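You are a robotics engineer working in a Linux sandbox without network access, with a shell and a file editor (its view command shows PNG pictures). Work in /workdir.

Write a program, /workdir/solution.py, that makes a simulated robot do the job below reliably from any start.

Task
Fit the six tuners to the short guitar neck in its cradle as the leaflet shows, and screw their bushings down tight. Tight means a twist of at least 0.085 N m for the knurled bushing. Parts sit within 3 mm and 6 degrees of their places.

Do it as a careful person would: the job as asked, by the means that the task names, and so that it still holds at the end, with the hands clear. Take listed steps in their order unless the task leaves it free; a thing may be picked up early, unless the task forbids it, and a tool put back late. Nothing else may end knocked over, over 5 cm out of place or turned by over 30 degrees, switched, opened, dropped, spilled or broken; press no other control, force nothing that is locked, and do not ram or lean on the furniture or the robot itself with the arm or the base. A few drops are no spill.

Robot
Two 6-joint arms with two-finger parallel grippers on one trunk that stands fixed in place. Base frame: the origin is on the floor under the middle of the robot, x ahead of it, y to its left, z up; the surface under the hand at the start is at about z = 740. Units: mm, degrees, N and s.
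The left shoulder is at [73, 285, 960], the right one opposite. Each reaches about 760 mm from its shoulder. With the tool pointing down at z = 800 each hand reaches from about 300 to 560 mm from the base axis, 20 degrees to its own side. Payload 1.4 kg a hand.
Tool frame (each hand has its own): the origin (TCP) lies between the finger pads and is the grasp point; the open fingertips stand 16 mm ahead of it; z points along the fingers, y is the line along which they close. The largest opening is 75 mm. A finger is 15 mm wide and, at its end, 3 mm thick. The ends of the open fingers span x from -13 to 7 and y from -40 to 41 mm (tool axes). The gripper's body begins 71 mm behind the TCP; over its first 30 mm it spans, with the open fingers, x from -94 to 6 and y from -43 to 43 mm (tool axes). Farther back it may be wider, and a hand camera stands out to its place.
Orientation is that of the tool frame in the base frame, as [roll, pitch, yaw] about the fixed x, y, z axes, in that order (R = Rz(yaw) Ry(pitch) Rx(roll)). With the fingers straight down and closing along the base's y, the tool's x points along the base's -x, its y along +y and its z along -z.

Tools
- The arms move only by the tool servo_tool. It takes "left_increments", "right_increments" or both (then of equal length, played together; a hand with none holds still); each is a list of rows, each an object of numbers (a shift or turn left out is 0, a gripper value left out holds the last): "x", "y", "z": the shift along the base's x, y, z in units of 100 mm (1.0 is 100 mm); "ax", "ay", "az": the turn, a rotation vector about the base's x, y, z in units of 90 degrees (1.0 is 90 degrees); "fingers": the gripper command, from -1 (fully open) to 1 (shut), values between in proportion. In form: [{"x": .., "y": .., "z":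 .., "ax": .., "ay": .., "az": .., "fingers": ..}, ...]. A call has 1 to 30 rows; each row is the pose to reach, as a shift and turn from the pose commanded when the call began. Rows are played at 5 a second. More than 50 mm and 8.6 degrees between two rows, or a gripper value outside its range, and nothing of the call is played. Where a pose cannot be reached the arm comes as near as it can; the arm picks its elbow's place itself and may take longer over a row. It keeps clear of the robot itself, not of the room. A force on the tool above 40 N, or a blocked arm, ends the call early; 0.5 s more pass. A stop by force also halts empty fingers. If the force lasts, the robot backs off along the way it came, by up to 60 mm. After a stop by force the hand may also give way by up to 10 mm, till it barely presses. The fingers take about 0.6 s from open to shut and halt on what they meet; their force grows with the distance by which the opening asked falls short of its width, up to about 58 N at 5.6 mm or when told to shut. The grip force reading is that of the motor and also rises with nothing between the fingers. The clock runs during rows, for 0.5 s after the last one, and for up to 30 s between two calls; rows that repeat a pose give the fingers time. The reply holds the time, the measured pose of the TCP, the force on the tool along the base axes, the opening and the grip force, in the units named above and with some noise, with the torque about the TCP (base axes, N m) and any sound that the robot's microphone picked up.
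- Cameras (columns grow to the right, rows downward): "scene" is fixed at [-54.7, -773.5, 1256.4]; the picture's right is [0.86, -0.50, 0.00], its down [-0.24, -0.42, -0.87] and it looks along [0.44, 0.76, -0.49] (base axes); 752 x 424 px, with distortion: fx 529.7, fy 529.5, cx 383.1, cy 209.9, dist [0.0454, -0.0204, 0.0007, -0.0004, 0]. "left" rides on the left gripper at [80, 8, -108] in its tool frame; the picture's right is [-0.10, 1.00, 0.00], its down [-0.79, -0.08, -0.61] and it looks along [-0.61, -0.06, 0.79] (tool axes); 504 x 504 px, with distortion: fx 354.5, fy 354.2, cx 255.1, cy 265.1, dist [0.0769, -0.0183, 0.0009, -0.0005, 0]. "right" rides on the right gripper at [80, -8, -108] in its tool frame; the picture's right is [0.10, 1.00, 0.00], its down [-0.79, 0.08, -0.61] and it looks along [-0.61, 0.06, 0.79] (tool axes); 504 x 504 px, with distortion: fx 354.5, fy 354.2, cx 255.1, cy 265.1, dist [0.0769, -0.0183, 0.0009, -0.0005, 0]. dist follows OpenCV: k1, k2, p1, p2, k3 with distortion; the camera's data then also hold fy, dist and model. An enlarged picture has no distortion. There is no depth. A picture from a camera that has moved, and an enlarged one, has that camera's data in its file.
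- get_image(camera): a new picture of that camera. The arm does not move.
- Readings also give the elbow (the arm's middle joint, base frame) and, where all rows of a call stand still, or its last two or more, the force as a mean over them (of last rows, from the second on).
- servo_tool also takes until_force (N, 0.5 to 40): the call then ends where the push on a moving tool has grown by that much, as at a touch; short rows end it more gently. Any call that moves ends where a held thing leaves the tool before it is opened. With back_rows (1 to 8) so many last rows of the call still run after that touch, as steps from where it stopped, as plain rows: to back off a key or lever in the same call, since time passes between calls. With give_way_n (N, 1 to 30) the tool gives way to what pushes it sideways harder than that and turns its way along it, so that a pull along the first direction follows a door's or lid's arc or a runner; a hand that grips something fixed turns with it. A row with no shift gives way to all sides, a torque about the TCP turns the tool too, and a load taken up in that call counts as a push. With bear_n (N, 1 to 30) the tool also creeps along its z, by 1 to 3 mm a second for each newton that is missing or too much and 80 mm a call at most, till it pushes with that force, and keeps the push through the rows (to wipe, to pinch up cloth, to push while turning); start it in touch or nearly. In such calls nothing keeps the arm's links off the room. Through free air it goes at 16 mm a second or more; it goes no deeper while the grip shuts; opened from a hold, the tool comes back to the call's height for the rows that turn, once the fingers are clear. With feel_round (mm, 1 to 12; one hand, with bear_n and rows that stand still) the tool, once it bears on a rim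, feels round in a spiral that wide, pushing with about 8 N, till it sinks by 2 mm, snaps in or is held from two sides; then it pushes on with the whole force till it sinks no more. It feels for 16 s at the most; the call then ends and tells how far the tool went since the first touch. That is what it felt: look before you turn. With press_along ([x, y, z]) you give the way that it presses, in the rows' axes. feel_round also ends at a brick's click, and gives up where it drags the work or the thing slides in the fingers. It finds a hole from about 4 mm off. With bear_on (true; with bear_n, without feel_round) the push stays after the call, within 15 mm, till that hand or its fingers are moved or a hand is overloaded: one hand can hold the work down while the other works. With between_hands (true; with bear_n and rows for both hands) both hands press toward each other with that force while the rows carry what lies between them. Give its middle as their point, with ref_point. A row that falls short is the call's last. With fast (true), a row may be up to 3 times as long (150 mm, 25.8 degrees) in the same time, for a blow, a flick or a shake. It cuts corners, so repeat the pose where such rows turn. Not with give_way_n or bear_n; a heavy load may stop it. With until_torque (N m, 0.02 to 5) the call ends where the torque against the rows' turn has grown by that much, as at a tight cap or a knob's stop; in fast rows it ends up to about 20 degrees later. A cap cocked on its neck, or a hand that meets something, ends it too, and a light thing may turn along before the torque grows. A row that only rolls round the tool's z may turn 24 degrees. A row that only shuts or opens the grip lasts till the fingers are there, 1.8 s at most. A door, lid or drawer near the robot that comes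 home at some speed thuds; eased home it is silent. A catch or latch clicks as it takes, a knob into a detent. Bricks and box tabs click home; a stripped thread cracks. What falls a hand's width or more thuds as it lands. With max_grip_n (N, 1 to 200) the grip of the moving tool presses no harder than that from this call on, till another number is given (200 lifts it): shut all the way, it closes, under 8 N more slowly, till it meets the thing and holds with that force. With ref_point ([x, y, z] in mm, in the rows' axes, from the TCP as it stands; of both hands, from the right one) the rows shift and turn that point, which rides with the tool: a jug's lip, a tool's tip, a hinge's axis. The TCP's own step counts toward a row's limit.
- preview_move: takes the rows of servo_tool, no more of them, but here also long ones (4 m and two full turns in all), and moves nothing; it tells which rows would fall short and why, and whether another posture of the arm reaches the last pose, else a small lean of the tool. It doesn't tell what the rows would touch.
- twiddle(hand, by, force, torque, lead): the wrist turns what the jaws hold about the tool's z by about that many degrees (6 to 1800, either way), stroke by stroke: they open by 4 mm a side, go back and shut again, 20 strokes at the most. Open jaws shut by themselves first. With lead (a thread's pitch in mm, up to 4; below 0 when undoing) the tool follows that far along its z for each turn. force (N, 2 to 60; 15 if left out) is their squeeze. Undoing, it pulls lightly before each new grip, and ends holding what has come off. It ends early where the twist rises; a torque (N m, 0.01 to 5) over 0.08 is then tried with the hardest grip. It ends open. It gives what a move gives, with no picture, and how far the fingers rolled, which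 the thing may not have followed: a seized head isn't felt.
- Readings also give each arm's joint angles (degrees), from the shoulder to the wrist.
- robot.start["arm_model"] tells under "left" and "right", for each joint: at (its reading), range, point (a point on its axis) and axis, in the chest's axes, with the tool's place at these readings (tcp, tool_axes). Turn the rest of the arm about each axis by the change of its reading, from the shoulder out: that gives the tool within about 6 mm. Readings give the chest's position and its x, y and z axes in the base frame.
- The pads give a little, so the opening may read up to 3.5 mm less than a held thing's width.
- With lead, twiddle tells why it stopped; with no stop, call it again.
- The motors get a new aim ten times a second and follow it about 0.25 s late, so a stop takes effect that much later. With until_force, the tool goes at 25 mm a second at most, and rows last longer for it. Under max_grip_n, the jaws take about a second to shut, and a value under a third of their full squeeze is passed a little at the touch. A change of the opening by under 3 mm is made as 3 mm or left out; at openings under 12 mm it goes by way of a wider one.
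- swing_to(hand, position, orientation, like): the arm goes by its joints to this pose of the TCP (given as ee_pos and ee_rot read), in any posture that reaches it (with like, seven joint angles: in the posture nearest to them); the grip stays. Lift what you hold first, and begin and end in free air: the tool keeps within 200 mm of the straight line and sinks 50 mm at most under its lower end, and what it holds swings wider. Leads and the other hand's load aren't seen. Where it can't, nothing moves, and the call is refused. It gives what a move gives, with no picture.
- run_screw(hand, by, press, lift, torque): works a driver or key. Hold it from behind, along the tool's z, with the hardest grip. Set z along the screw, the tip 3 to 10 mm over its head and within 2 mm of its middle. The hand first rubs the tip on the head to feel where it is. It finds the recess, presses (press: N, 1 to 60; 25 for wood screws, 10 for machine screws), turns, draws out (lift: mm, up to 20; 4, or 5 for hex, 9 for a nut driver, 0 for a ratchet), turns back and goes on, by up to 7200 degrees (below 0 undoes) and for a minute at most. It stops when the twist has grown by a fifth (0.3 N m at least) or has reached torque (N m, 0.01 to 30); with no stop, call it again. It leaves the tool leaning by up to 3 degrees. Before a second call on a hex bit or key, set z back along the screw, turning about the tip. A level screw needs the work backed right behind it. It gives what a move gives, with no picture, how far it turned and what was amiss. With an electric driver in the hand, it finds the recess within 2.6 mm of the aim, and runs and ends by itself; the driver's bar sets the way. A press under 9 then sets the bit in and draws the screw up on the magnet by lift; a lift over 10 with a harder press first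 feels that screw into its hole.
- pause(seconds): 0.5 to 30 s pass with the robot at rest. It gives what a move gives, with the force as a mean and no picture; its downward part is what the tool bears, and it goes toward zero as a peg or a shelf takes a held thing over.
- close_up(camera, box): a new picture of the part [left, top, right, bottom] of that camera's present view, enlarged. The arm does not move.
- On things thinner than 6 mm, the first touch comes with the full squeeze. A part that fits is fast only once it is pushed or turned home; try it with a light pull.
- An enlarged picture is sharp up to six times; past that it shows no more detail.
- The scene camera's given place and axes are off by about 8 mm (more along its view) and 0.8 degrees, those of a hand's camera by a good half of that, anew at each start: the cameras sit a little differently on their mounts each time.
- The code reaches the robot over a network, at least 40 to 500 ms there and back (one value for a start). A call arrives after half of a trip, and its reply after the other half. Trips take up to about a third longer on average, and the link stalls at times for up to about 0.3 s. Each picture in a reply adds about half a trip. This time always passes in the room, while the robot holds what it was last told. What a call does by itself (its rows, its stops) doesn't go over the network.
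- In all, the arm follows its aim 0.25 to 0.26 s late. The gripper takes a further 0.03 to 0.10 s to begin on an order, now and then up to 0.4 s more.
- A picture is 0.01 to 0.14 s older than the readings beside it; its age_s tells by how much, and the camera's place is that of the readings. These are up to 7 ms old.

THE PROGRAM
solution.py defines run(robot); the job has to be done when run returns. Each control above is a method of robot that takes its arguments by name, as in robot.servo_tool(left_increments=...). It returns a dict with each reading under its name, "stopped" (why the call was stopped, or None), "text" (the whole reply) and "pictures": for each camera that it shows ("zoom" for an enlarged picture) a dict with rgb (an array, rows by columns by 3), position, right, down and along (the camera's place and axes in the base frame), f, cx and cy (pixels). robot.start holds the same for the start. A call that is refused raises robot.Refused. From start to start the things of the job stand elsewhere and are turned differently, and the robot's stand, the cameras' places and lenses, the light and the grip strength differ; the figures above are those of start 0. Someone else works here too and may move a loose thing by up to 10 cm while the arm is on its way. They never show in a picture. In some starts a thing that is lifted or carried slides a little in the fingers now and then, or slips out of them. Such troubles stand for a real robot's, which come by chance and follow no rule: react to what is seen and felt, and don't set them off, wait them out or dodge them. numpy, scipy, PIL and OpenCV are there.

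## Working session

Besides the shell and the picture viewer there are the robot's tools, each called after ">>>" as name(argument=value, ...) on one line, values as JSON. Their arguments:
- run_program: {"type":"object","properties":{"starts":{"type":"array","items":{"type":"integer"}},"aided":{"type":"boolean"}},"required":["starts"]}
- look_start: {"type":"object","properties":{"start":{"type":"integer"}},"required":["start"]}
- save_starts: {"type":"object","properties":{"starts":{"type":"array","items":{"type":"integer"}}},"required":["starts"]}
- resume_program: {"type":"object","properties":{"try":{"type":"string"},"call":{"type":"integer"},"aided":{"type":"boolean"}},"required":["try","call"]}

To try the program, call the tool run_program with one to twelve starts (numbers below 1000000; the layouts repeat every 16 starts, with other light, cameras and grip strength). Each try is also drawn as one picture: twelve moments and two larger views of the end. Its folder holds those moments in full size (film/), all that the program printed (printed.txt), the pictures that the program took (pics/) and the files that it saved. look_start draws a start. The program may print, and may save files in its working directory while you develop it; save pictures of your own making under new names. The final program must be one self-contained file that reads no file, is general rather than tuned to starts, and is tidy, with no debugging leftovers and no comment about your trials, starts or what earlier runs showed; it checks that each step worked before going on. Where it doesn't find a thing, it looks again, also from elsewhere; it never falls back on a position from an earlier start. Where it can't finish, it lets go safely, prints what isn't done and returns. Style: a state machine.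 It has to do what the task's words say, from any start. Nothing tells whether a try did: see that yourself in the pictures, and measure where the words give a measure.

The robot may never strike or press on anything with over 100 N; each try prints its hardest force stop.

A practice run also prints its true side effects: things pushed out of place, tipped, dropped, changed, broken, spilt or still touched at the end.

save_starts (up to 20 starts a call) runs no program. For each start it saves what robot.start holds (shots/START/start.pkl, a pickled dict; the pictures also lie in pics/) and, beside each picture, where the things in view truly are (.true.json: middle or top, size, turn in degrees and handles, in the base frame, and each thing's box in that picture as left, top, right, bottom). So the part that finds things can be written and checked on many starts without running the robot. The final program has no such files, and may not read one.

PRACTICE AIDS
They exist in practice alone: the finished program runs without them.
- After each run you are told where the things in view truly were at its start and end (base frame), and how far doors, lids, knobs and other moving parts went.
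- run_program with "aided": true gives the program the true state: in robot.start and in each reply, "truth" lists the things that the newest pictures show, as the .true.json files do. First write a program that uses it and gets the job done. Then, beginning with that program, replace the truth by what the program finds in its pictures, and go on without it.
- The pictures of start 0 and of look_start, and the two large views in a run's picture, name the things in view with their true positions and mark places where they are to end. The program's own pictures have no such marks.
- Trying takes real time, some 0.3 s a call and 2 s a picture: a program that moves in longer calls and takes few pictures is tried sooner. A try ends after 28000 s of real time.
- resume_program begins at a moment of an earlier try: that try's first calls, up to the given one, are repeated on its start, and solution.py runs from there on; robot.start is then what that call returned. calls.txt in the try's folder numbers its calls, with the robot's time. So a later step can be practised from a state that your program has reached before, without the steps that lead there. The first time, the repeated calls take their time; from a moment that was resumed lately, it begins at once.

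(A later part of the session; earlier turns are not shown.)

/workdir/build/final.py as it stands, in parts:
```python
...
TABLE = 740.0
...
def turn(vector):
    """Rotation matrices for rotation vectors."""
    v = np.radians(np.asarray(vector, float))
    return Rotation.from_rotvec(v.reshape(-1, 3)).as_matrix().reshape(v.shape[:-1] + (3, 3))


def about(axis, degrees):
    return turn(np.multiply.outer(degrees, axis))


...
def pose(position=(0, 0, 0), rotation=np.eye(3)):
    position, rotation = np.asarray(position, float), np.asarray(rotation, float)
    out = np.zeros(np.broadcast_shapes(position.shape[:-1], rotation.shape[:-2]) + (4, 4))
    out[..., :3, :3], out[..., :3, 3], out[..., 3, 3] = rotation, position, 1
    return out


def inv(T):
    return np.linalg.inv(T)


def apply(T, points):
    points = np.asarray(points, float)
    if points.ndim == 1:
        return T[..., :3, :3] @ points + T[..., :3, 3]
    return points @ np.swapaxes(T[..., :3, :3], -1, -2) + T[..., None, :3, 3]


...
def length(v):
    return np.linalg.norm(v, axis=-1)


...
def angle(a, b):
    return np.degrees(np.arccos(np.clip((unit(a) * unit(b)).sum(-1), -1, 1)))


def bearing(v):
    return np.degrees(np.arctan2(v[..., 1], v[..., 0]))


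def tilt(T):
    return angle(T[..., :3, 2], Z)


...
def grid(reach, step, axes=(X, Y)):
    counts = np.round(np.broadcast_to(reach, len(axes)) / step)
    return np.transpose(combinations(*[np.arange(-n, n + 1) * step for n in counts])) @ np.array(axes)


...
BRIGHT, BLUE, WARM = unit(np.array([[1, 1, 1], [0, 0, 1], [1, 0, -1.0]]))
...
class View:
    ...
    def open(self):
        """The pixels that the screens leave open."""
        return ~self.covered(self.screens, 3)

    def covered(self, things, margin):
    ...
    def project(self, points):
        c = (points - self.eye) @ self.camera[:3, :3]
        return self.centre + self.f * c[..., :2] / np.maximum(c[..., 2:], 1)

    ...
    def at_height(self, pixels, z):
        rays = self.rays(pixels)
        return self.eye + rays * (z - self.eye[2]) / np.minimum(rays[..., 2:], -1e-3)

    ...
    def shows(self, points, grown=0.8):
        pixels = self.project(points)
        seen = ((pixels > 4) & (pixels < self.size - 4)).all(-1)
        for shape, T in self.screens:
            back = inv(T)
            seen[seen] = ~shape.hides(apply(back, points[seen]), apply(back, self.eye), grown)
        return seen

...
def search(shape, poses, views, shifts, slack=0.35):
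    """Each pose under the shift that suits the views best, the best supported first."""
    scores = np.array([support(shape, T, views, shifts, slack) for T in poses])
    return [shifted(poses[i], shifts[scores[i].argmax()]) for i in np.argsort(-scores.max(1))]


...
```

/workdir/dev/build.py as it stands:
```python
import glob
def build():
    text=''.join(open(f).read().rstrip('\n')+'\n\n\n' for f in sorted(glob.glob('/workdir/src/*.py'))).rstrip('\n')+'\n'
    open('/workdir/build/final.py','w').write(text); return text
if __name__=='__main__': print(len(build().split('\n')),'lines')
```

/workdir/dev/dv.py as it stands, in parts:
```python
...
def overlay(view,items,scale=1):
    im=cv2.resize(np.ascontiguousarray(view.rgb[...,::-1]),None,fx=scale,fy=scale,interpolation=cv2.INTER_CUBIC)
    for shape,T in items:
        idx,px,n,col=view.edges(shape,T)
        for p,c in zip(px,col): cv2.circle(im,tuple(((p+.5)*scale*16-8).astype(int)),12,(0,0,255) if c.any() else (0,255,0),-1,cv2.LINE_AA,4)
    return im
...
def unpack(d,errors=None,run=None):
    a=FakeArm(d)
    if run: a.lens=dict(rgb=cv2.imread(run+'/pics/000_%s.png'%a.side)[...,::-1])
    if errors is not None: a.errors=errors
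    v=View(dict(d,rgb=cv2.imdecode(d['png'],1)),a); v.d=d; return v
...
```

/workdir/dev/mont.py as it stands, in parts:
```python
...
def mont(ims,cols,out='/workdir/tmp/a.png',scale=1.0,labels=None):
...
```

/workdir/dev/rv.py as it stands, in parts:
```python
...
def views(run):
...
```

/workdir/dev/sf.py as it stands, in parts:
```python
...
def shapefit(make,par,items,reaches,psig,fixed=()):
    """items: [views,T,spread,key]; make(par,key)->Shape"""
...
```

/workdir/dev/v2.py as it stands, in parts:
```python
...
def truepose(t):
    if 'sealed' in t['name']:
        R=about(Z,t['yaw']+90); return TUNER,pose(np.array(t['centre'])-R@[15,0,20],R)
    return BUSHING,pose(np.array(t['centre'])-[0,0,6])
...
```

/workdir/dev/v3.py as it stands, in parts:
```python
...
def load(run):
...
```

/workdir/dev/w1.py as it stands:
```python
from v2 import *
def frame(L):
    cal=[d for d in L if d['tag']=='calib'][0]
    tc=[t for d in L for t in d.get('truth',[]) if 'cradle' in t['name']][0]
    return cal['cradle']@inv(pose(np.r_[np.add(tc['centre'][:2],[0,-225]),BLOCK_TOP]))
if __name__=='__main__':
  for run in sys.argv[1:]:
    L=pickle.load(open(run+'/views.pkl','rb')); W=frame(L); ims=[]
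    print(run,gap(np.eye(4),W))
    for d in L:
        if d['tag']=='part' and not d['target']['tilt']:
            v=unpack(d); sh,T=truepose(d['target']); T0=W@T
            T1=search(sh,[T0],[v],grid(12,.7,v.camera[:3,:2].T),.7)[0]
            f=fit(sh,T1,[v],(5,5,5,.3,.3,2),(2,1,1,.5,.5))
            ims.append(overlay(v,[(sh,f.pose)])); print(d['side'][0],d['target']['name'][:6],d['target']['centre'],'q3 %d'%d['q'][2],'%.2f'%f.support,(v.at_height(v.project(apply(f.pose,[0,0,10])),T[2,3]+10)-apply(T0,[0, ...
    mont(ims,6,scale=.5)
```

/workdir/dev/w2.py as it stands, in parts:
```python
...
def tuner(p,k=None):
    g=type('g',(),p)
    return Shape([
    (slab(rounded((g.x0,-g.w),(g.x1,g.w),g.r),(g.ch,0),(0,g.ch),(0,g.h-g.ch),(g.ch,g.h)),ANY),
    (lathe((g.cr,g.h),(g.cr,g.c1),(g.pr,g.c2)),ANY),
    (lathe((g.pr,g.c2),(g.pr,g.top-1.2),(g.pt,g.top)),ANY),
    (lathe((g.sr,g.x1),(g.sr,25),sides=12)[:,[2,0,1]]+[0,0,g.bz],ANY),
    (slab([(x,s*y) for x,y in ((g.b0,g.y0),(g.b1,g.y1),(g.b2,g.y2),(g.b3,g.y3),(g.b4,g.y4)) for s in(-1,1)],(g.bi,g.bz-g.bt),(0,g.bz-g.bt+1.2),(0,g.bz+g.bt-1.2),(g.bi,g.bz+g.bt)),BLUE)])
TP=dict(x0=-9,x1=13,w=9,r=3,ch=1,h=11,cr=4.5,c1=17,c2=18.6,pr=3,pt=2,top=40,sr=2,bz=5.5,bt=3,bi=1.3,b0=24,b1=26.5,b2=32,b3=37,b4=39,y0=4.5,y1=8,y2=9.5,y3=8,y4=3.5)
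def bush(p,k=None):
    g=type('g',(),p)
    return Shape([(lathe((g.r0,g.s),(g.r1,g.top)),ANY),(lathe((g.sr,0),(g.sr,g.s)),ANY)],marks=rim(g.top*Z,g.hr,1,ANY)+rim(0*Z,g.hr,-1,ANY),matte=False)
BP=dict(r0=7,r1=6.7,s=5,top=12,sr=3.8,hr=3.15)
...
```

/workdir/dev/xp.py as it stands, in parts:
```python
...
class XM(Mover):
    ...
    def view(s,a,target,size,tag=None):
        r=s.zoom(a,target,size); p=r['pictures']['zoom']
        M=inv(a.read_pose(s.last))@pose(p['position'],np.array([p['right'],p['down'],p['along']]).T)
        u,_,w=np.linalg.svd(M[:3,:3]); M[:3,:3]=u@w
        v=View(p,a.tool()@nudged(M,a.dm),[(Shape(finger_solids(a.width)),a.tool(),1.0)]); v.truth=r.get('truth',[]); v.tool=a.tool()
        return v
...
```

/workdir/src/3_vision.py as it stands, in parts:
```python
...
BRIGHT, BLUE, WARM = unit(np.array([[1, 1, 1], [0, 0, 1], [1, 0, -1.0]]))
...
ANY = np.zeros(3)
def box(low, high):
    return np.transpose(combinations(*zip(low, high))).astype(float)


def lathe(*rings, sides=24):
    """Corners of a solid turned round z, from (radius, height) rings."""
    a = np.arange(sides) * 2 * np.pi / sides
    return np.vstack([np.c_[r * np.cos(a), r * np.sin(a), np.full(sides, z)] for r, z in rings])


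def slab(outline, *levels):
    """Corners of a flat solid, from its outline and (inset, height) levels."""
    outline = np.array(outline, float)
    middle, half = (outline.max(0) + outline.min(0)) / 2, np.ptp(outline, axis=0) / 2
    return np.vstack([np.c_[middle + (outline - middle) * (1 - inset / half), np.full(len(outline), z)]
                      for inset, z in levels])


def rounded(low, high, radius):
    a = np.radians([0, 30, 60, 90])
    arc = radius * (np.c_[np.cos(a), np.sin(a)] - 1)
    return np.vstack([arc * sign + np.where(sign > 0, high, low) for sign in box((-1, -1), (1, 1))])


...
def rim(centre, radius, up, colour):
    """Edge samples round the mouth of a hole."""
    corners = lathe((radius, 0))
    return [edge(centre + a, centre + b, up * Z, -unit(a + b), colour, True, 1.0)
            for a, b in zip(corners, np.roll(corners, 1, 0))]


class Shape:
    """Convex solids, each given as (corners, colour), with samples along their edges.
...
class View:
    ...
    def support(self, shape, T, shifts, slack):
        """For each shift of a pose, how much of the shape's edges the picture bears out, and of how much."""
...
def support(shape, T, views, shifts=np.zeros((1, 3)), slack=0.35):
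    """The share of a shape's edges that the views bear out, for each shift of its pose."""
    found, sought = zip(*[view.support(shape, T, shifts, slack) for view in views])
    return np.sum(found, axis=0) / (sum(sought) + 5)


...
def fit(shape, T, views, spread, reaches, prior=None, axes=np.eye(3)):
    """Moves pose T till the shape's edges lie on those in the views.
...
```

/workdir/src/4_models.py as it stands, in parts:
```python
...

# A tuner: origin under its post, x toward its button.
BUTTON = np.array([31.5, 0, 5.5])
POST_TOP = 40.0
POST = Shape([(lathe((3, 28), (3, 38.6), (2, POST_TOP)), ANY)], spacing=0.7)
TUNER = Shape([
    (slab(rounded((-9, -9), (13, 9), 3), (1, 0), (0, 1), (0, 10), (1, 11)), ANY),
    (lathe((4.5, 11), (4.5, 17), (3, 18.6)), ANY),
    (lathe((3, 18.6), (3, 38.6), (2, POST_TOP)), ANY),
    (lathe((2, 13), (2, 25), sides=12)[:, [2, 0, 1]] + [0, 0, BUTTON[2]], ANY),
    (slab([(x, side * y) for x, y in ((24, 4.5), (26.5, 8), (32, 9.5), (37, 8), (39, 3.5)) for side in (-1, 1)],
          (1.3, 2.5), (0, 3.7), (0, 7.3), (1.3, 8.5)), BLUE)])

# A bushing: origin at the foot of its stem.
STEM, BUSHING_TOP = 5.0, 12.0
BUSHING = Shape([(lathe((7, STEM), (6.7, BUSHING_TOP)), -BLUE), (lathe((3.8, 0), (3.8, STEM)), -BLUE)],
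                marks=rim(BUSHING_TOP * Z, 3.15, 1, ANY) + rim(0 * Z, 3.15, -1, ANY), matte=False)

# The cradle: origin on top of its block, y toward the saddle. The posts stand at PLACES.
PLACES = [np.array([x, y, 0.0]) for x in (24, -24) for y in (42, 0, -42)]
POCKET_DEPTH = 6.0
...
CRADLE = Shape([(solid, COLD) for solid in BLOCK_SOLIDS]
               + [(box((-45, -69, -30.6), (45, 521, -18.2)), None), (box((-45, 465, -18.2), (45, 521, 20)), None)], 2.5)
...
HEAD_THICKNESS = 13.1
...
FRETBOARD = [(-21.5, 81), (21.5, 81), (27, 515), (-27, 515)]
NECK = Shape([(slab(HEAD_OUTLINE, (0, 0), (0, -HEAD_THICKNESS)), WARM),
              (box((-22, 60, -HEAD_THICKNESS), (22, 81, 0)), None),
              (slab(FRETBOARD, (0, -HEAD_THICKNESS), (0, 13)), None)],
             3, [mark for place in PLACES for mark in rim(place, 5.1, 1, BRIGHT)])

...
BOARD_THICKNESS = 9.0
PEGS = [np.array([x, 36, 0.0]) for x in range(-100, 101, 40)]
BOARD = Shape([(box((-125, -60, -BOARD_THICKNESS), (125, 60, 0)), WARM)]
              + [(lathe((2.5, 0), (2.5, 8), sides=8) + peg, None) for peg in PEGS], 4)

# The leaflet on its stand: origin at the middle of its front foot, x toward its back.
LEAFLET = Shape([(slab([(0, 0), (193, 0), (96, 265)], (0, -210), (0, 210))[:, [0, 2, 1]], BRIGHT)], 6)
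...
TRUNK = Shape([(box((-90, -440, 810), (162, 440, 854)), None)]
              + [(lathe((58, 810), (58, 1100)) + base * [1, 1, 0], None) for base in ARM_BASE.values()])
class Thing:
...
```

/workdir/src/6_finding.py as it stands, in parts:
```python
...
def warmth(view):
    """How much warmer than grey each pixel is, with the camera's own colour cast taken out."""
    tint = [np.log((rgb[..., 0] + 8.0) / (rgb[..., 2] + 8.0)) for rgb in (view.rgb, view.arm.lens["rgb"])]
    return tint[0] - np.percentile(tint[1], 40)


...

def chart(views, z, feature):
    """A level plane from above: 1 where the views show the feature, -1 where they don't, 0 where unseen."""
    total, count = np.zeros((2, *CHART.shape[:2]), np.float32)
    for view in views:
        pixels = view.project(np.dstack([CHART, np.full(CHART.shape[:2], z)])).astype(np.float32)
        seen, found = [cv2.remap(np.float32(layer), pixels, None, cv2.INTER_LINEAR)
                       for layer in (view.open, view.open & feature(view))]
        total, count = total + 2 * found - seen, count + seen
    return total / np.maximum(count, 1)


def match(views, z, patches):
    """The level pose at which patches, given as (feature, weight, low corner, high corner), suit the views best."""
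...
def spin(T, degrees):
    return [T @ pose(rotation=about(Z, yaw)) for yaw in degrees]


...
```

View /workdir/tmp/a.png

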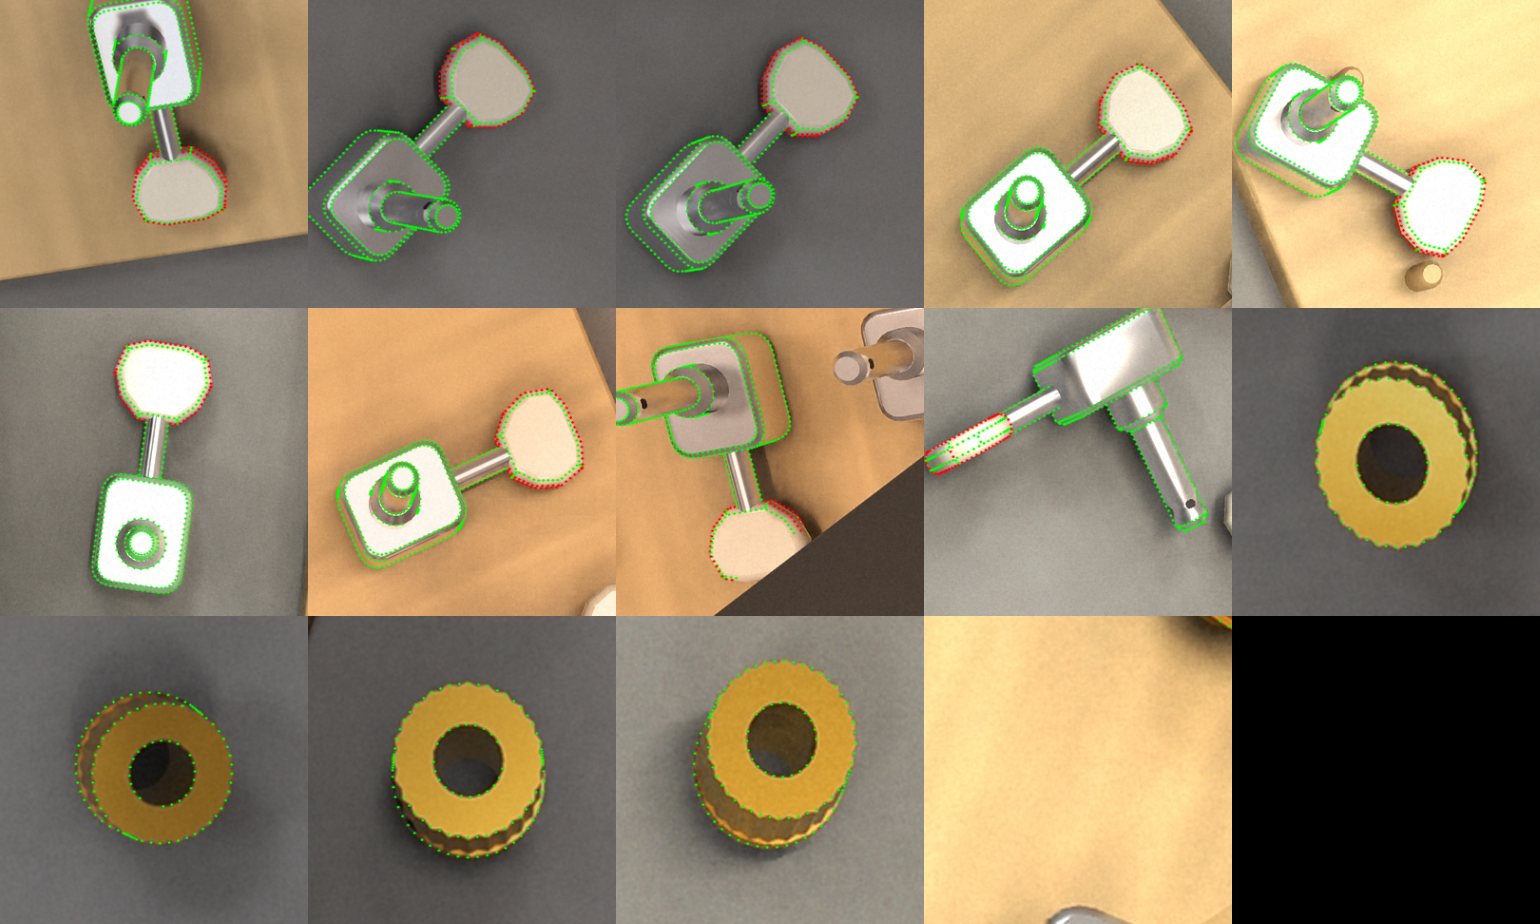

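```bash
cd /workdir; cat > dev/w3.py <<'E'
from w2 import *
ims=[];lab=[]
for n in (4,5,7):
    L=pickle.load(open('runs/035_start%d/views.pkl'%n,'rb')); W=frame(L); k={}
    for d in L:
        if d['tag']=='part' and d['target']['tilt']:
            t=d['target']; v=unpack(d); c=v.project(apply(W,t['centre'])); key=tuple(t['centre']); k[key]=k.get(key,0)+1
            b='knur' in t['name']; h=70 if b else 190
            if k[key]<=(3 if b else 2) and not(n==4 and k[key]>1): ims.append(cv2.resize(cv2.getRectSubPix(v.rgb[...,::-1].copy(),(2*h,2*h),tuple(c)),(380,380),interpolation=cv2.INTER_CUBIC)); lab.append('%d t%d %s sl%d'%(n,t['tilt'],t['centre'],angle(v.eye-t['centre'],Z)))
mont(ims,4,labels=lab)
E
python3 dev/w3.py
```

```text
(no output)
```

View /workdir/tmp/a.png

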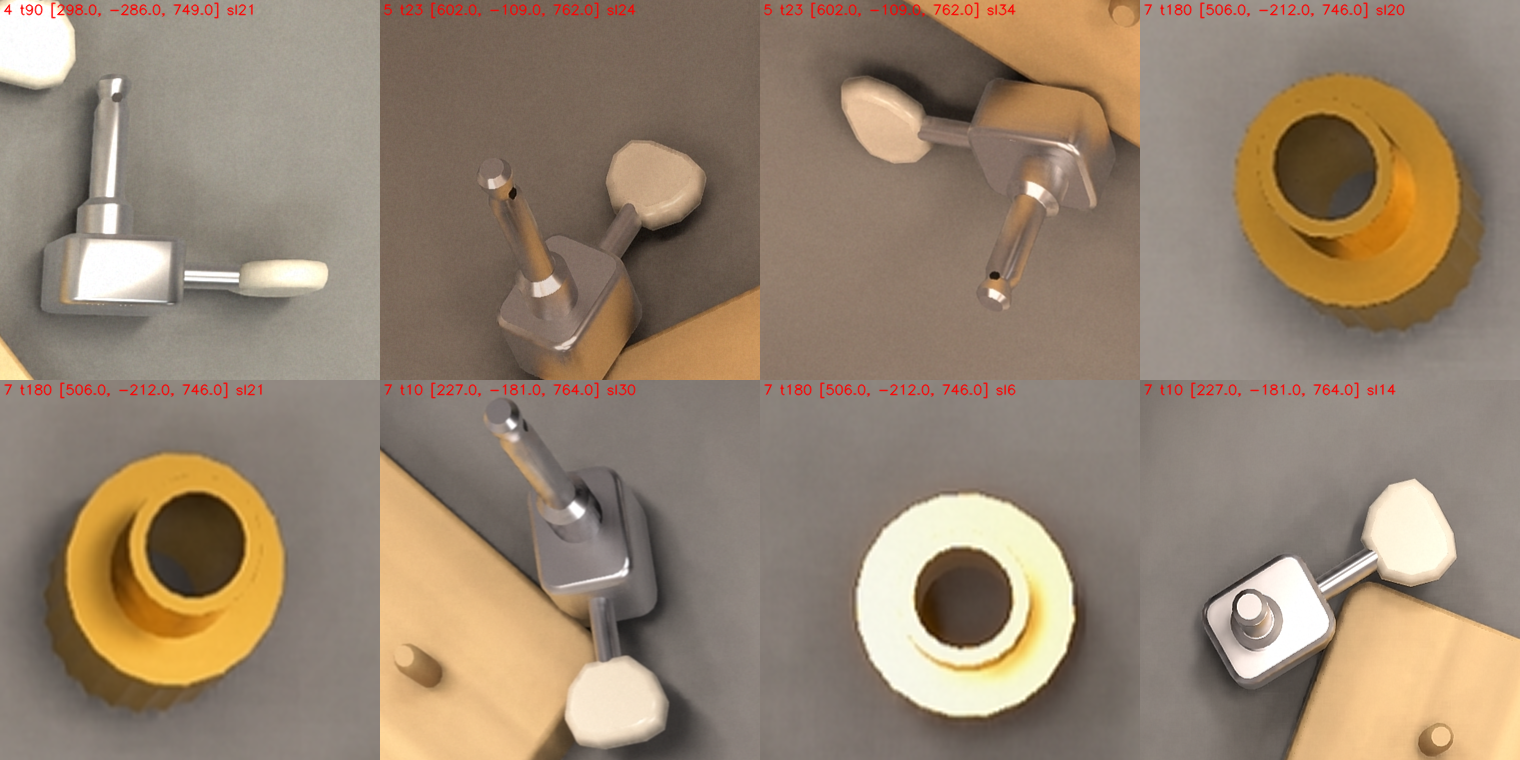

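```bash
cd /workdir; cat > dev/w4.py <<'E'
from w2 import *
TP.update({'x0': -8.9, 'x1': 12.9, 'w': 8.9, 'r': 3.5, 'ch': 0.8, 'h': 13.5, 'cr': 4.5, 'c1': 19, 'c2': 20.4, 'pr': 2.95, 'pt': 2.1, 'top': 40.1, 'sr': 2.1, 'bz': 6.8, 'bt': 2.9, 'bi': 1, 'b0': 23.9, 'b1': 27.11, 'b2': 32.0, 'b3': 37.2, 'b4': 38.74, 'y0': 4.04, 'y1': 7.51, 'y2': 9.4, 'y3': 8.02, 'y4': 3.92})
BP.update(r0=7.1,r1=6.85,sr=4.1,hr=3.2,s=5)
TU=tuner(TP);B=bush(BP); ti=[];bi=[];odd=[]
for n in (0,4,5,7):
    L=pickle.load(open('runs/035_start%d/views.pkl'%n,'rb')); W=frame(L)
    for d in L:
        if d['tag']!='part': continue
        t=d['target']; v=unpack(d); sh,T=truepose(t); T0=W@T; spread=(5,5,1.5,.3,.3,2)
        sh=B if sh is BUSHING else TU
        if t['tilt']==0:
            hyp=[T0]
            if sh is B or angle(v.eye-T0[:3,3],Z)<24: continue
        elif t['tilt']==180: hyp=[W@pose(np.add(t['centre'],[0,0,6]),about(X,180))]
        elif t['tilt']==90: hyp=[W@pose(t['centre'],about(Z,y)@about(X,s))@pose([-15,0,-20]) for y in range(0,360,6) for s in(90,-90)]; spread=(5,5,1.5,2,2,4)
        else: hyp=[W@pose(t['centre'],about(about(Z,a)@X,t['tilt'])@about(Z,t['yaw']+90+y))@pose([-15,0,-20]) for a in range(0,360,20) for y in(-5,0,5)]; spread=(5,5,1.5,5,5,5)
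        f=max([fit(sh,h,[v],spread,(2,1,1,.5,.5)) for h in search(sh,hyp,[v],grid(7,.7),.7)[:3]],key=lambda f:f.support)
        if t['tilt']: print(n,t['name'],t['tilt'],'%.2f %.0f'%(f.support,tilt(f.pose)))
        if f.support>.4:
            (ti if sh is TU else bi).append([[v],f.pose,spread,0])
            if t['tilt'] and sh is TU: odd.append(ti[-1])
print(len(ti),len(bi))
p=shapefit(tuner,TP,ti,(1,.7,.5,.5,.4),.7,fixed=('b2',))
q=shapefit(bush,BP,bi,(1,.7,.5,.5,.4),.7,fixed=('top','r1'))
def crop(v,sh,T,h,s):
    return cv2.getRectSubPix(overlay(v,[(sh,T)],s),(380,380),tuple(s*v.project(apply(T,h))))
mont([crop(i[0][0],tuner(p),i[1],[13,0,15],1.2) for i in odd[:6]]+[crop(i[0][0],bush(q),i[1],[0,0,6],3) for i in bi[:2]],4)
E
time python3 dev/w4.py
```

```text
4 sealed tuner 90 0.48 89
4 sealed tuner 90 0.50 91
4 sealed tuner 90 0.54 88
5 sealed tuner 23 0.68 24
5 sealed tuner 23 0.61 24
5 sealed tuner 23 0.58 23
5 sealed tuner 23 0.76 23
7 knurled bushing 180 0.84 180
7 knurled bushing 180 0.80 180
7 sealed tuner 10 0.74 8
7 knurled bushing 180 0.73 180
7 sealed tuner 10 0.90 9
23 3
med 0.107 {'x0': -8.74, 'x1': 12.68, 'w': 8.72, 'r': 3.43, 'ch': 0.84, 'h': 12.91, 'cr': 4.79, 'c1': 18.39, 'c2': 19.96, 'pr': 2.96, 'pt': 2.07, 'top': 40.57, 'sr': 2.12, 'bz': 7.13, 'bt': 2.26, 'bi': 0.57, 'b0': 23.86, 'b1': 27.64, 'b2': 32.0, 'b3': 37.17, 'b4': 38.69, 'y0': 3.93, 'y1': 7.71, 'y2': 9.28, 'y3': 8.02, 'y4': 3.92} sd [0.05 0.05 0.03 0.11 0.03 0.07 0.03 0.1  0.12 0.02 0.05 0.09 0.04 0.09 0.04 0.03 0.06 0.16 0.08 0.06 0.08 0.11 0.06 0.07 0.18]
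med 0.024 {'r0': 7.13, 'r1': 6.85, 's': 5.01, 'top': 12.0, 'sr': 3.21, 'hr': 3.24} sd [0.06 0.3  0.09 0.11]
real	1m1.553s
user	1m0.760s
sys	0m3.502s
```

View /workdir/tmp/a.png

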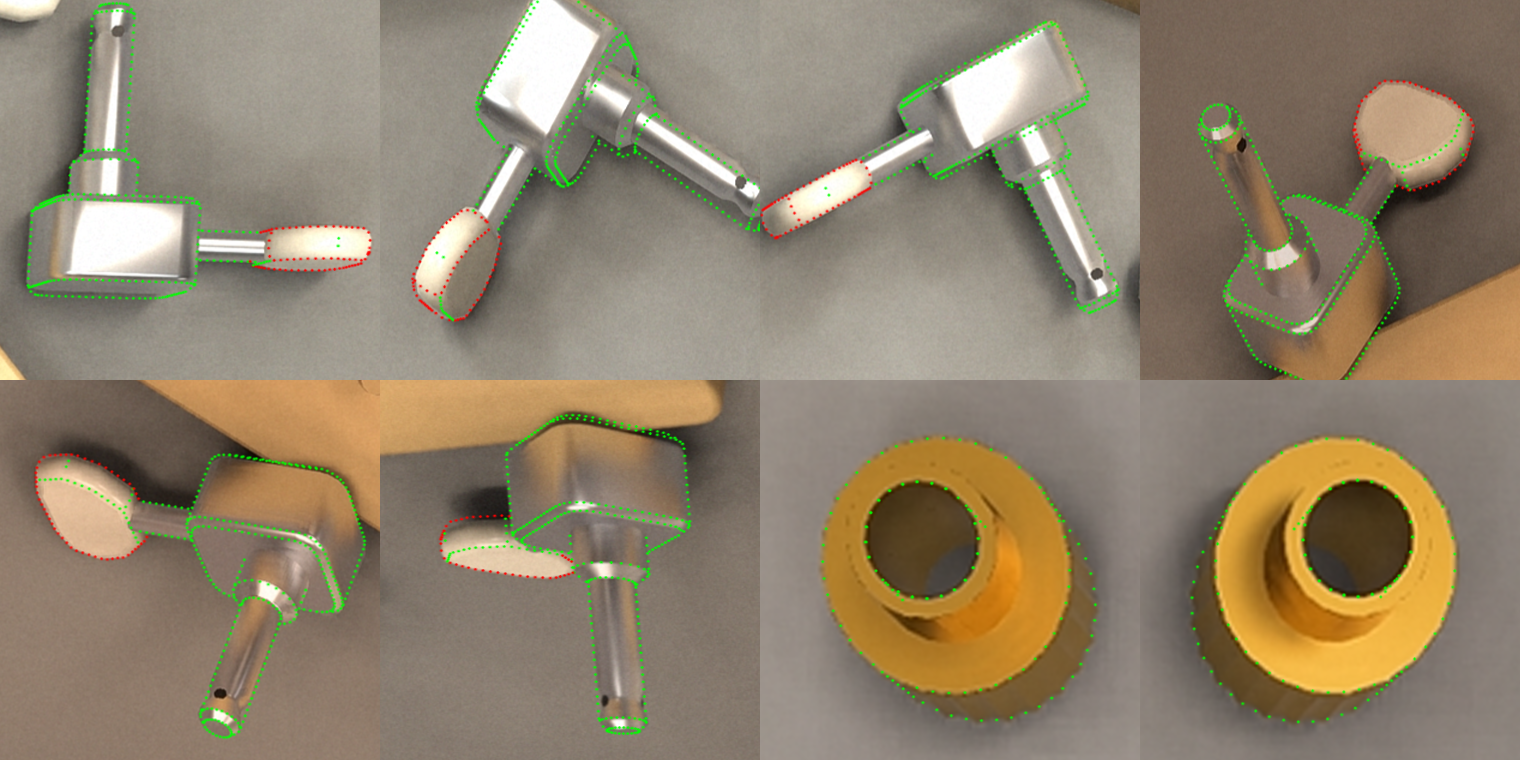

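```bash
cd /workdir; python3 - <<'E'
import re
s=open('src/4_models.py').read()
a=s.index('# A tuner: origin'); b=s.index('# The cradle: origin')
s=s[:a]+'''# A tuner: origin under its post, x toward its button.
BUTTON = np.array([31.5, 0, 6.8])
POST_TOP = 40.2
POST = Shape([(lathe((2.95, 28), (2.95, 39), (2.1, POST_TOP)), ANY)], spacing=0.7)
TUNER = Shape([
    (slab(rounded((-8.8, -8.8), (12.8, 8.8), 3.5), (0.7, 0), (0, 0.7), (0, 11.7), (0.7, 12.4)), ANY),
    (lathe((4.7, 12.4), (4.7, 17.9), (2.95, 19.4)), ANY),
    (lathe((2.95, 19.4), (2.95, 39), (2.1, POST_TOP)), ANY),
    (lathe((2, 12.8), (2, 25), sides=12)[:, [2, 0, 1]] + [0, 0, BUTTON[2]], ANY),
    (slab([(x, side * y) for x, y in ((23.9, 4), (27.3, 7.6), (32, 9.35), (37.2, 8), (38.7, 3.9)) for side in (-1, 1)],
          (0.8, 4.4), (0, 5.6), (0, 8), (0.8, 9.2)), BLUE)], matte=False)

# A bushing: origin at the foot of its stem.
STEM, BUSHING_TOP = 5.0, 12.0
HEAD = np.array([0, 0, 8.5])
BUSHING = Shape([(lathe((7.1, STEM), (6.85, BUSHING_TOP)), ANY), (lathe((4.1, 0), (4.1, STEM)), ANY)], 0.7,
                rim(BUSHING_TOP * Z, 3.2, 1, BRIGHT) + rim(0 * Z, 3.2, -1, BRIGHT), matte=False)

'''+s[b:]
s=s.replace("""              (box((-22, 60, -HEAD_THICKNESS), (22, 81, 0)), None),
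              (slab(FRETBOARD, (0, -HEAD_THICKNESS), (0, 13)), None)],""","""              (box((-22, 60, -HEAD_THICKNESS), (22, 81, 0)), None),
              (slab(FRETBOARD, (15, -HEAD_THICKNESS), (2, -2), (0, 5)), None),
              (slab(FRETBOARD, (0, 5), (0, 11)), -BLUE)],""")
open('src/4_models.py','w').write(s)
E
grep -n "shading" src/3_vision.py
cat >> src/6_finding.py <<'E'


NECK_PATCHES = [(rosewood, -0.5, (-45, 0), (45, 530)), (rosewood, 1, (-22, 84), (22, 512)),
                (wooden, -1, (-50, -92), (50, 60)), (wooden, 1, (-36, -76), (36, 70))]
BOARD_PATCHES = [(wooden, -1, (-145, -80), (145, 80)), (wooden, 1, (-125, -60), (125, 60))]
LEAFLET_PATCHES = [(pale, -1, (-30, -240), (20, 240)), (pale, 1, (0, -210), (30, 210))]
LEVEL = (10, 10, 2, 0.3, 0.3, 3)


def find_large(shape, patches, z, views):
    """Finds the neck, the board or the leaflet."""
    rough = search(shape, spin(match(views, z, patches), np.arange(-2, 2.1, 0.5)), views, grid(10, 2), 2.5)[0]
    return fit(shape, rough, views, LEVEL, (6, 4, 4, 3, 3, 2))
E
python3 - <<'E'
s=open('/workdir/src/6_finding.py').read()
s=s.replace('''def chart(views''','''def rosewood(view):
    red, green, blue_ = np.moveaxis(np.log(cv2.blur(view.rgb, (3, 3)) + 8.0), -1, 0)
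    return red + blue_ - 2 * green > 0.1


def pale(view):
    return (view.image[..., 2] > 1.1 * np.median(view.image[..., 2][view.open])) & (warmth(view) < 0.35)


def chart(views''')
open('/workdir/src/6_finding.py','w').write(s)
E
python3 dev/build.py; cat > dev/w5.py <<'E'
from w1 import *
ims=[]
for n in (0,4,5,7):
    run='runs/035_start%d'%n; L=pickle.load(open(run+'/views.pkl','rb')); W=frame(L)
    cal=[d for d in L if d['tag']=='calib'][0]
    V=[unpack(d,cal['errors'][d['side']],run) for d in L if d['tag']=='over']
    tr={t['name']:t for d in L for t in d.get('truth',[])}
    things=[(CRADLE,cal['cradle'])]; items=[]
    for v in V: v.screens+=[(TRUNK,np.eye(4)),things[0]]
    for sh,pa,z,name,mid in((NECK,NECK_PATCHES,TABLE+HEAD_THICKNESS,'short guitar neck',[0,217,0]),(BOARD,BOARD_PATCHES,TABLE+9,'tuner board',[0,0,0]),(LEAFLET,LEAFLET_PATCHES,TABLE,'tuner leaflet',[96.5,0,0])):
        t0=time.time(); f=find_large(sh,pa,z,V); t=tr.get(name)
        print(n,name,'%.2f'%f.support,(apply(inv(W)@f.pose,mid)-(t['centre'] if t else 0)).round(1),'%.1f'%bearing(f.pose[:3,0]),t and (t['centre'],t['yaw']+90),'%.1fs'%(time.time()-t0)); items.append((sh,f.pose))
        if n in(0,5): O=ims.extend([overlay(v,items) for v in V]) if sh is LEAFLET else None
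        if sh is BOARD: print('   pegs',[support(Shape([(lathe((2.5,0),(2.5,8),sides=12)+p,ANY) for p in PEGS]),T,V,grid(2,.5),.7).max() for T in spin(f.pose,(0,180))])
mont(ims,4,scale=.75)
E
python3 dev/w5.py
```

```text
155:        shading = np.sign(rise) * (np.abs(rise) > 0.5) * shape.colour[index].any(1) * shape.matte
156:        return index, pixels, normal, np.where(outline, -shape.colour[index], np.outer(shading, BRIGHT))
936 lines
0 short guitar neck 0.70 [0.1 1.2 3.1] 1.8 ([472.0, 124.0, 753.0], 2.0) 5.1s
0 tuner board 0.82 [ 0.9  1.9 -0.7] -0.0 ([357.0, -285.0, 749.0], 0.0) 1.5s
   pegs [np.float64(0.7722085130035287), np.float64(0.07909677523490283)]
0 tuner leaflet 0.83 [   1.8    2.8 -131.7] -3.4 ([663.0, -21.0, 873.0], -3.0) 1.3s
4 short guitar neck 0.71 [ 1.2 -0.2 -3.6] -5.3 ([473.0, 210.0, 753.0], -5.0) 5.0s
4 tuner board 0.80 [ 0.5 -0.2 -0.4] -0.1 ([357.0, -185.0, 749.0], 0.0) 1.3s
   pegs [np.float64(0.7627961564282296), np.float64(0.19959176125465944)]
4 tuner leaflet 0.76 [   3.5    2.2 -133.5] -9.7 ([706.0, 94.0, 873.0], -10.0) 1.4s
5 short guitar neck 0.69 [-1.  -1.4  3.9] 6.0 ([569.0, 258.0, 753.0], 6.0) 5.2s
5 tuner board 0.76 [-0.6 -0.5  1.2] -0.1 ([457.0, -135.0, 749.0], 0.0) 1.3s
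   pegs [np.float64(0.7322545478403353), np.float64(0.3336850010339237)]
5 tuner leaflet 0.62 [   0.8    1.4 -133.6] -6.8 ([788.0, 164.0, 873.0], -7.0) 1.7s
7 short guitar neck 0.70 [ 0.7  0.5 -0.2] -2.1 ([472.0, 176.0, 753.0], -2.0) 5.0s
7 tuner board 0.79 [ 1.1 -0.1 -3.4] -0.2 ([357.0, -235.0, 749.0], 0.0) 1.5s
   pegs [np.float64(0.8309329913756518), np.float64(0.21088052648462008)]
7 tuner leaflet 0.89 [   2.2    0.6 -133.8] -11.3 ([687.0, -20.0, 873.0], -11.0) 1.5s
```

View /workdir/tmp/a.png

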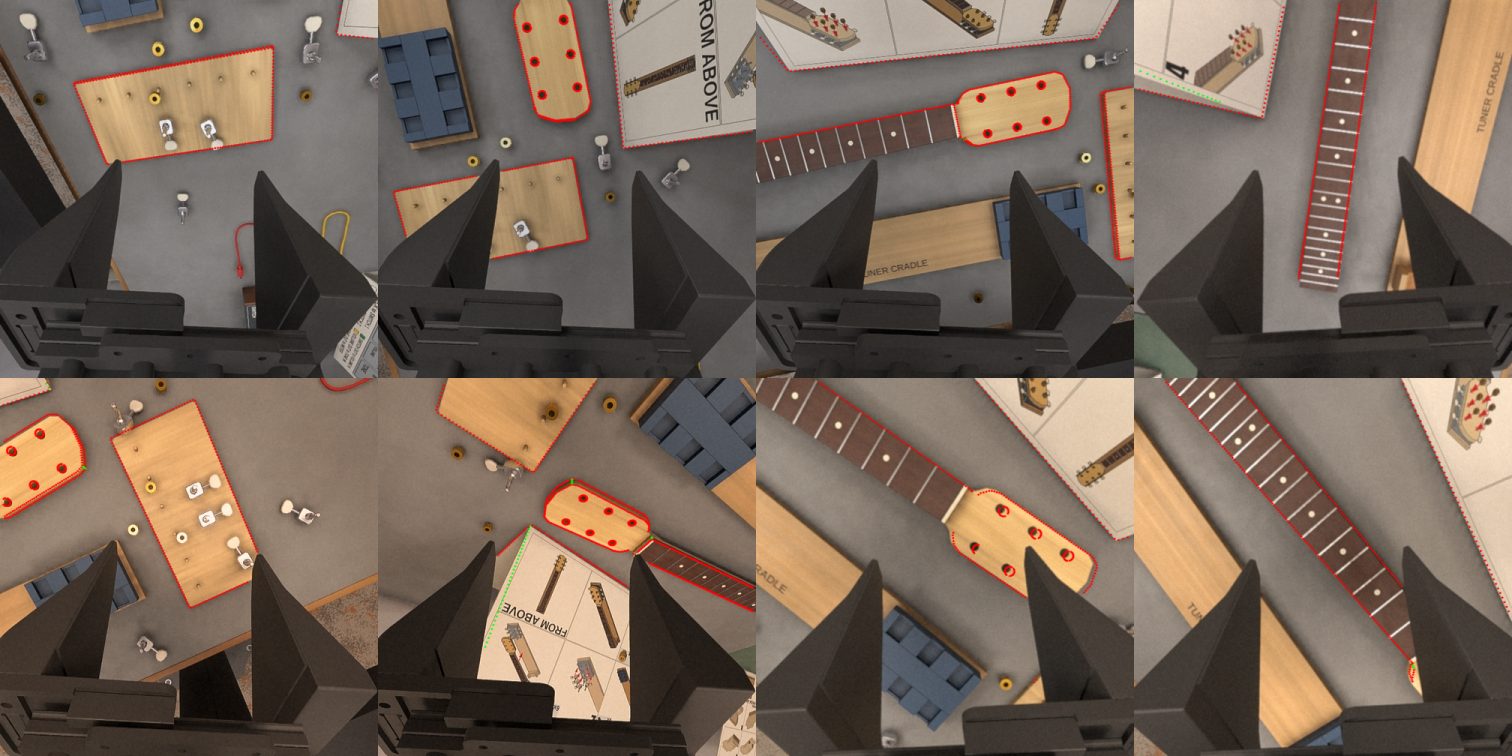

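```bash
cd /workdir; python3 - <<'E'
s=open('src/4_models.py').read()
a=s.index('PEGS = '); b=s.index('# The leaflet on')
s=s[:a]+'''PEGS = Shape([(lathe((2.5, 0), (2.5, 8), sides=12) + [x, 36, 0], ANY) for x in range(-100, 101, 40)])
BOARD = Shape([(box((-125, -60, -BOARD_THICKNESS), (125, 60, 0)), WARM)] + [(peg, None) for peg in PEGS.solids], 4)

'''+s[b:]
open('src/4_models.py','w').write(s)
s=open('src/6_finding.py').read()
s=s.replace("LEVEL = (10, 10, 2, 0.3, 0.3, 3)","LEVEL = (10, 10, 0.2, 0.05, 0.05, 3)")
s+='''

def spots(view, things):
    """Pixels at which something small stands out from the table or the board, the brightest first."""
    scale = view.scale(view.at_height(view.centre, TABLE))
    ground = cv2.medianBlur(view.rgb, 2 * int(min(22 * scale, 120)) + 1)
    change = view.image - np.sqrt(ground.astype(np.float32))
    free = view.open & ~view.covered([(thing.shape, thing.pose) for thing in things], 2)
    disc = cv2.getStructuringElement(cv2.MORPH_ELLIPSE, (2 * round(2.5 * scale) + 1,) * 2)
    found = []
    for cue, least in ((change[..., 2], 1.0), (np.maximum(change @ WARM * 1.5, length(change) - 1), 1.3)):
        mask = cv2.morphologyEx(np.uint8(free & (cue > least)), cv2.MORPH_CLOSE, disc)
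        count, _, boxes, middles = cv2.connectedComponentsWithStats(cv2.morphologyEx(mask, cv2.MORPH_OPEN, disc))
        for stats, middle in zip(boxes[1:], middles[1:]):
            if stats[4] > 55 * scale ** 2 and all(length(middle - other) > 6 * scale for other in found):
                found.append(middle)
    return found


def rests(*tips, yaws=range(0, 360, 10)):
    return np.vstack([about(Z, yaws) @ turn(tip) for tip in tips])


Kind = namedtuple("Kind", "name shape anchor rests")
TUNERS = Kind("tuner", TUNER, BUTTON, [rests(0 * X), rests(90 * X, -90 * X), rests(-90 * Y, 135 * Y)])
BUSHINGS = Kind("bushing", BUSHING, HEAD, [rests(0 * X, 180 * X, yaws=[0]), rests(90 * X, 59 * X, yaws=range(0, 360, 15))])
TILTS = [about(about(Z, yaw) @ X, lean) for lean in (11, 22) for yaw in range(0, 360, 30)]


def resting(kind, rotations, level):
    """Heights of the anchor, where the part lies on a level with the given rotations."""
    return level + ((kind.anchor - kind.shape.corners) @ rotations[:, 2].T).max(0)


def anchored(kind, points, rotations):
    return pose(points, rotations) @ pose(-kind.anchor)


def best_fit(kind, poses, view, reach, tries=3):
    shifts = grid(reach, 1, view.camera[:3, :2].T)
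    fits = [fit(kind.shape, T, [view], (4, 4, 4, 5, 5, 5), (2, 1.5, 1, 0.7, 0.5))
            for T in search(kind.shape, poses, [view], shifts, 0.9)[:tries]]
    return max(fits, key=lambda found: found.support)


def identify(kind, view, pixel, level):
    """The pose in which a part of this kind best explains the spot at a pixel."""
    fits = []
    for rotations in kind.rests:
        points = np.array([view.at_height(pixel, z) for z in resting(kind, rotations, level)])
        fits.append(best_fit(kind, anchored(kind, points, rotations), view, 5))
        T = fits[-1].pose
        if 0.3 < fits[-1].support < 0.65 and len(fits) == 1:
            fits.append(best_fit(kind, anchored(kind, apply(T, kind.anchor), TILTS @ T[:3, :3]), view, 4))
        if fits[-1].support > 0.65:
            break
    return max(fits, key=lambda found: found.support)
'''
open('src/6_finding.py','w').write(s)
E
python3 dev/build.py; cat > dev/w6.py <<'E'
from w1 import *
def world(run):
    L=pickle.load(open(run+'/views.pkl','rb')); W=frame(L); cal=[d for d in L if d['tag']=='calib'][0]
    tr={t['name']:t for d in L for t in d.get('truth',[])}; P={tuple(t['centre']):t for d in L for t in d.get('truth',[]) if 'sealed' in t['name'] or 'knurled' in t['name']}
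    th=lambda sh,n,mid,z:Thing(sh,W@pose(np.r_[tr[n]['centre'][:2],z],about(Z,tr[n]['yaw']+90))@pose(np.negative(mid)))
    return L,W,cal,P,dict(cradle=Thing(CRADLE,cal['cradle']),neck=th(NECK,'short guitar neck',[0,217,0],TABLE+13.1),board=th(BOARD,'tuner board',[0,0,0],TABLE+9),leaflet=th(LEAFLET,'tuner leaflet',[96.5,0,0],TABLE),trunk=Thing(TRUNK,np.eye(4)))
if __name__=='__main__':
  ims=[]
  for n in (0,4,5,7):
    run='runs/035_start%d'%n; L,W,cal,P,T=world(run); hit={k:[0,0] for k in P}; false=0
    for d in L:
        if d['tag'] not in('over','wide'): continue
        v=unpack(d,cal['errors'][d['side']],run); v.screens+=[(T[k].shape,T[k].pose) for k in('trunk','leaflet')]
        S=spots(v,[T['cradle'],T['neck']]); im=v.rgb[...,::-1].copy(); ok=[]
        for s in S:
            p=apply(inv(cal['cradle']),v.at_height(s,TABLE+8))
            if -175<p[0]<430 and -440<p[1]<560: ok.append(s); cv2.circle(im,tuple(s.astype(int)),9,(0,0,255),1)
        used=set()
        for k,t in P.items():
            sh,TT=truepose(t); a=apply(W@TT,BUTTON if sh is TUNER else HEAD) if not t['tilt'] else apply(W,t['centre'])
            if v.shows(a+grid(8,8)).all():
                dd=[length(v.project(a)-s)/v.scale(a) for s in ok]; hit[k][1]+=1
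                if dd and min(dd)<(5 if not t['tilt'] or sh is BUSHING else 30): hit[k][0]+=1
                else: cv2.circle(im,tuple(v.project(a).astype(int)),14,(255,0,0),2); im[:8]=255
            used|={i for i,s in enumerate(ok) if length(v.project(apply(W,t['centre']))-s)/v.scale(a)<28}
        false+=len(ok)-len(used)
        if len(ok)-len(used)>1 or im[:8].min()==255: ims.append(im)
    print(n,list(hit.values()),'false',false)
  print(len(ims)); mont(ims[:12],4,scale=.75)
E
python3 dev/w6.py
```

```text
992 lines
0 [[4, 4], [3, 3], [2, 2], [3, 3], [3, 3], [6, 6], [2, 2], [5, 6], [1, 4], [7, 7], [3, 4], [2, 2]] false 35
4 [[3, 3], [1, 1], [5, 5], [4, 4], [4, 4], [3, 3], [3, 3], [1, 1], [4, 4], [1, 5], [3, 4], [2, 3]] false 39
5 [[4, 4], [3, 4], [2, 2], [2, 2], [2, 2], [4, 5], [1, 1], [2, 4], [5, 6], [2, 2], [4, 5], [2, 5]] false 57
7 [[2, 2], [2, 2], [3, 3], [3, 3], [4, 4], [3, 3], [3, 3], [1, 2], [4, 4], [3, 4], [4, 4], [3, 3]] false 41
39
```

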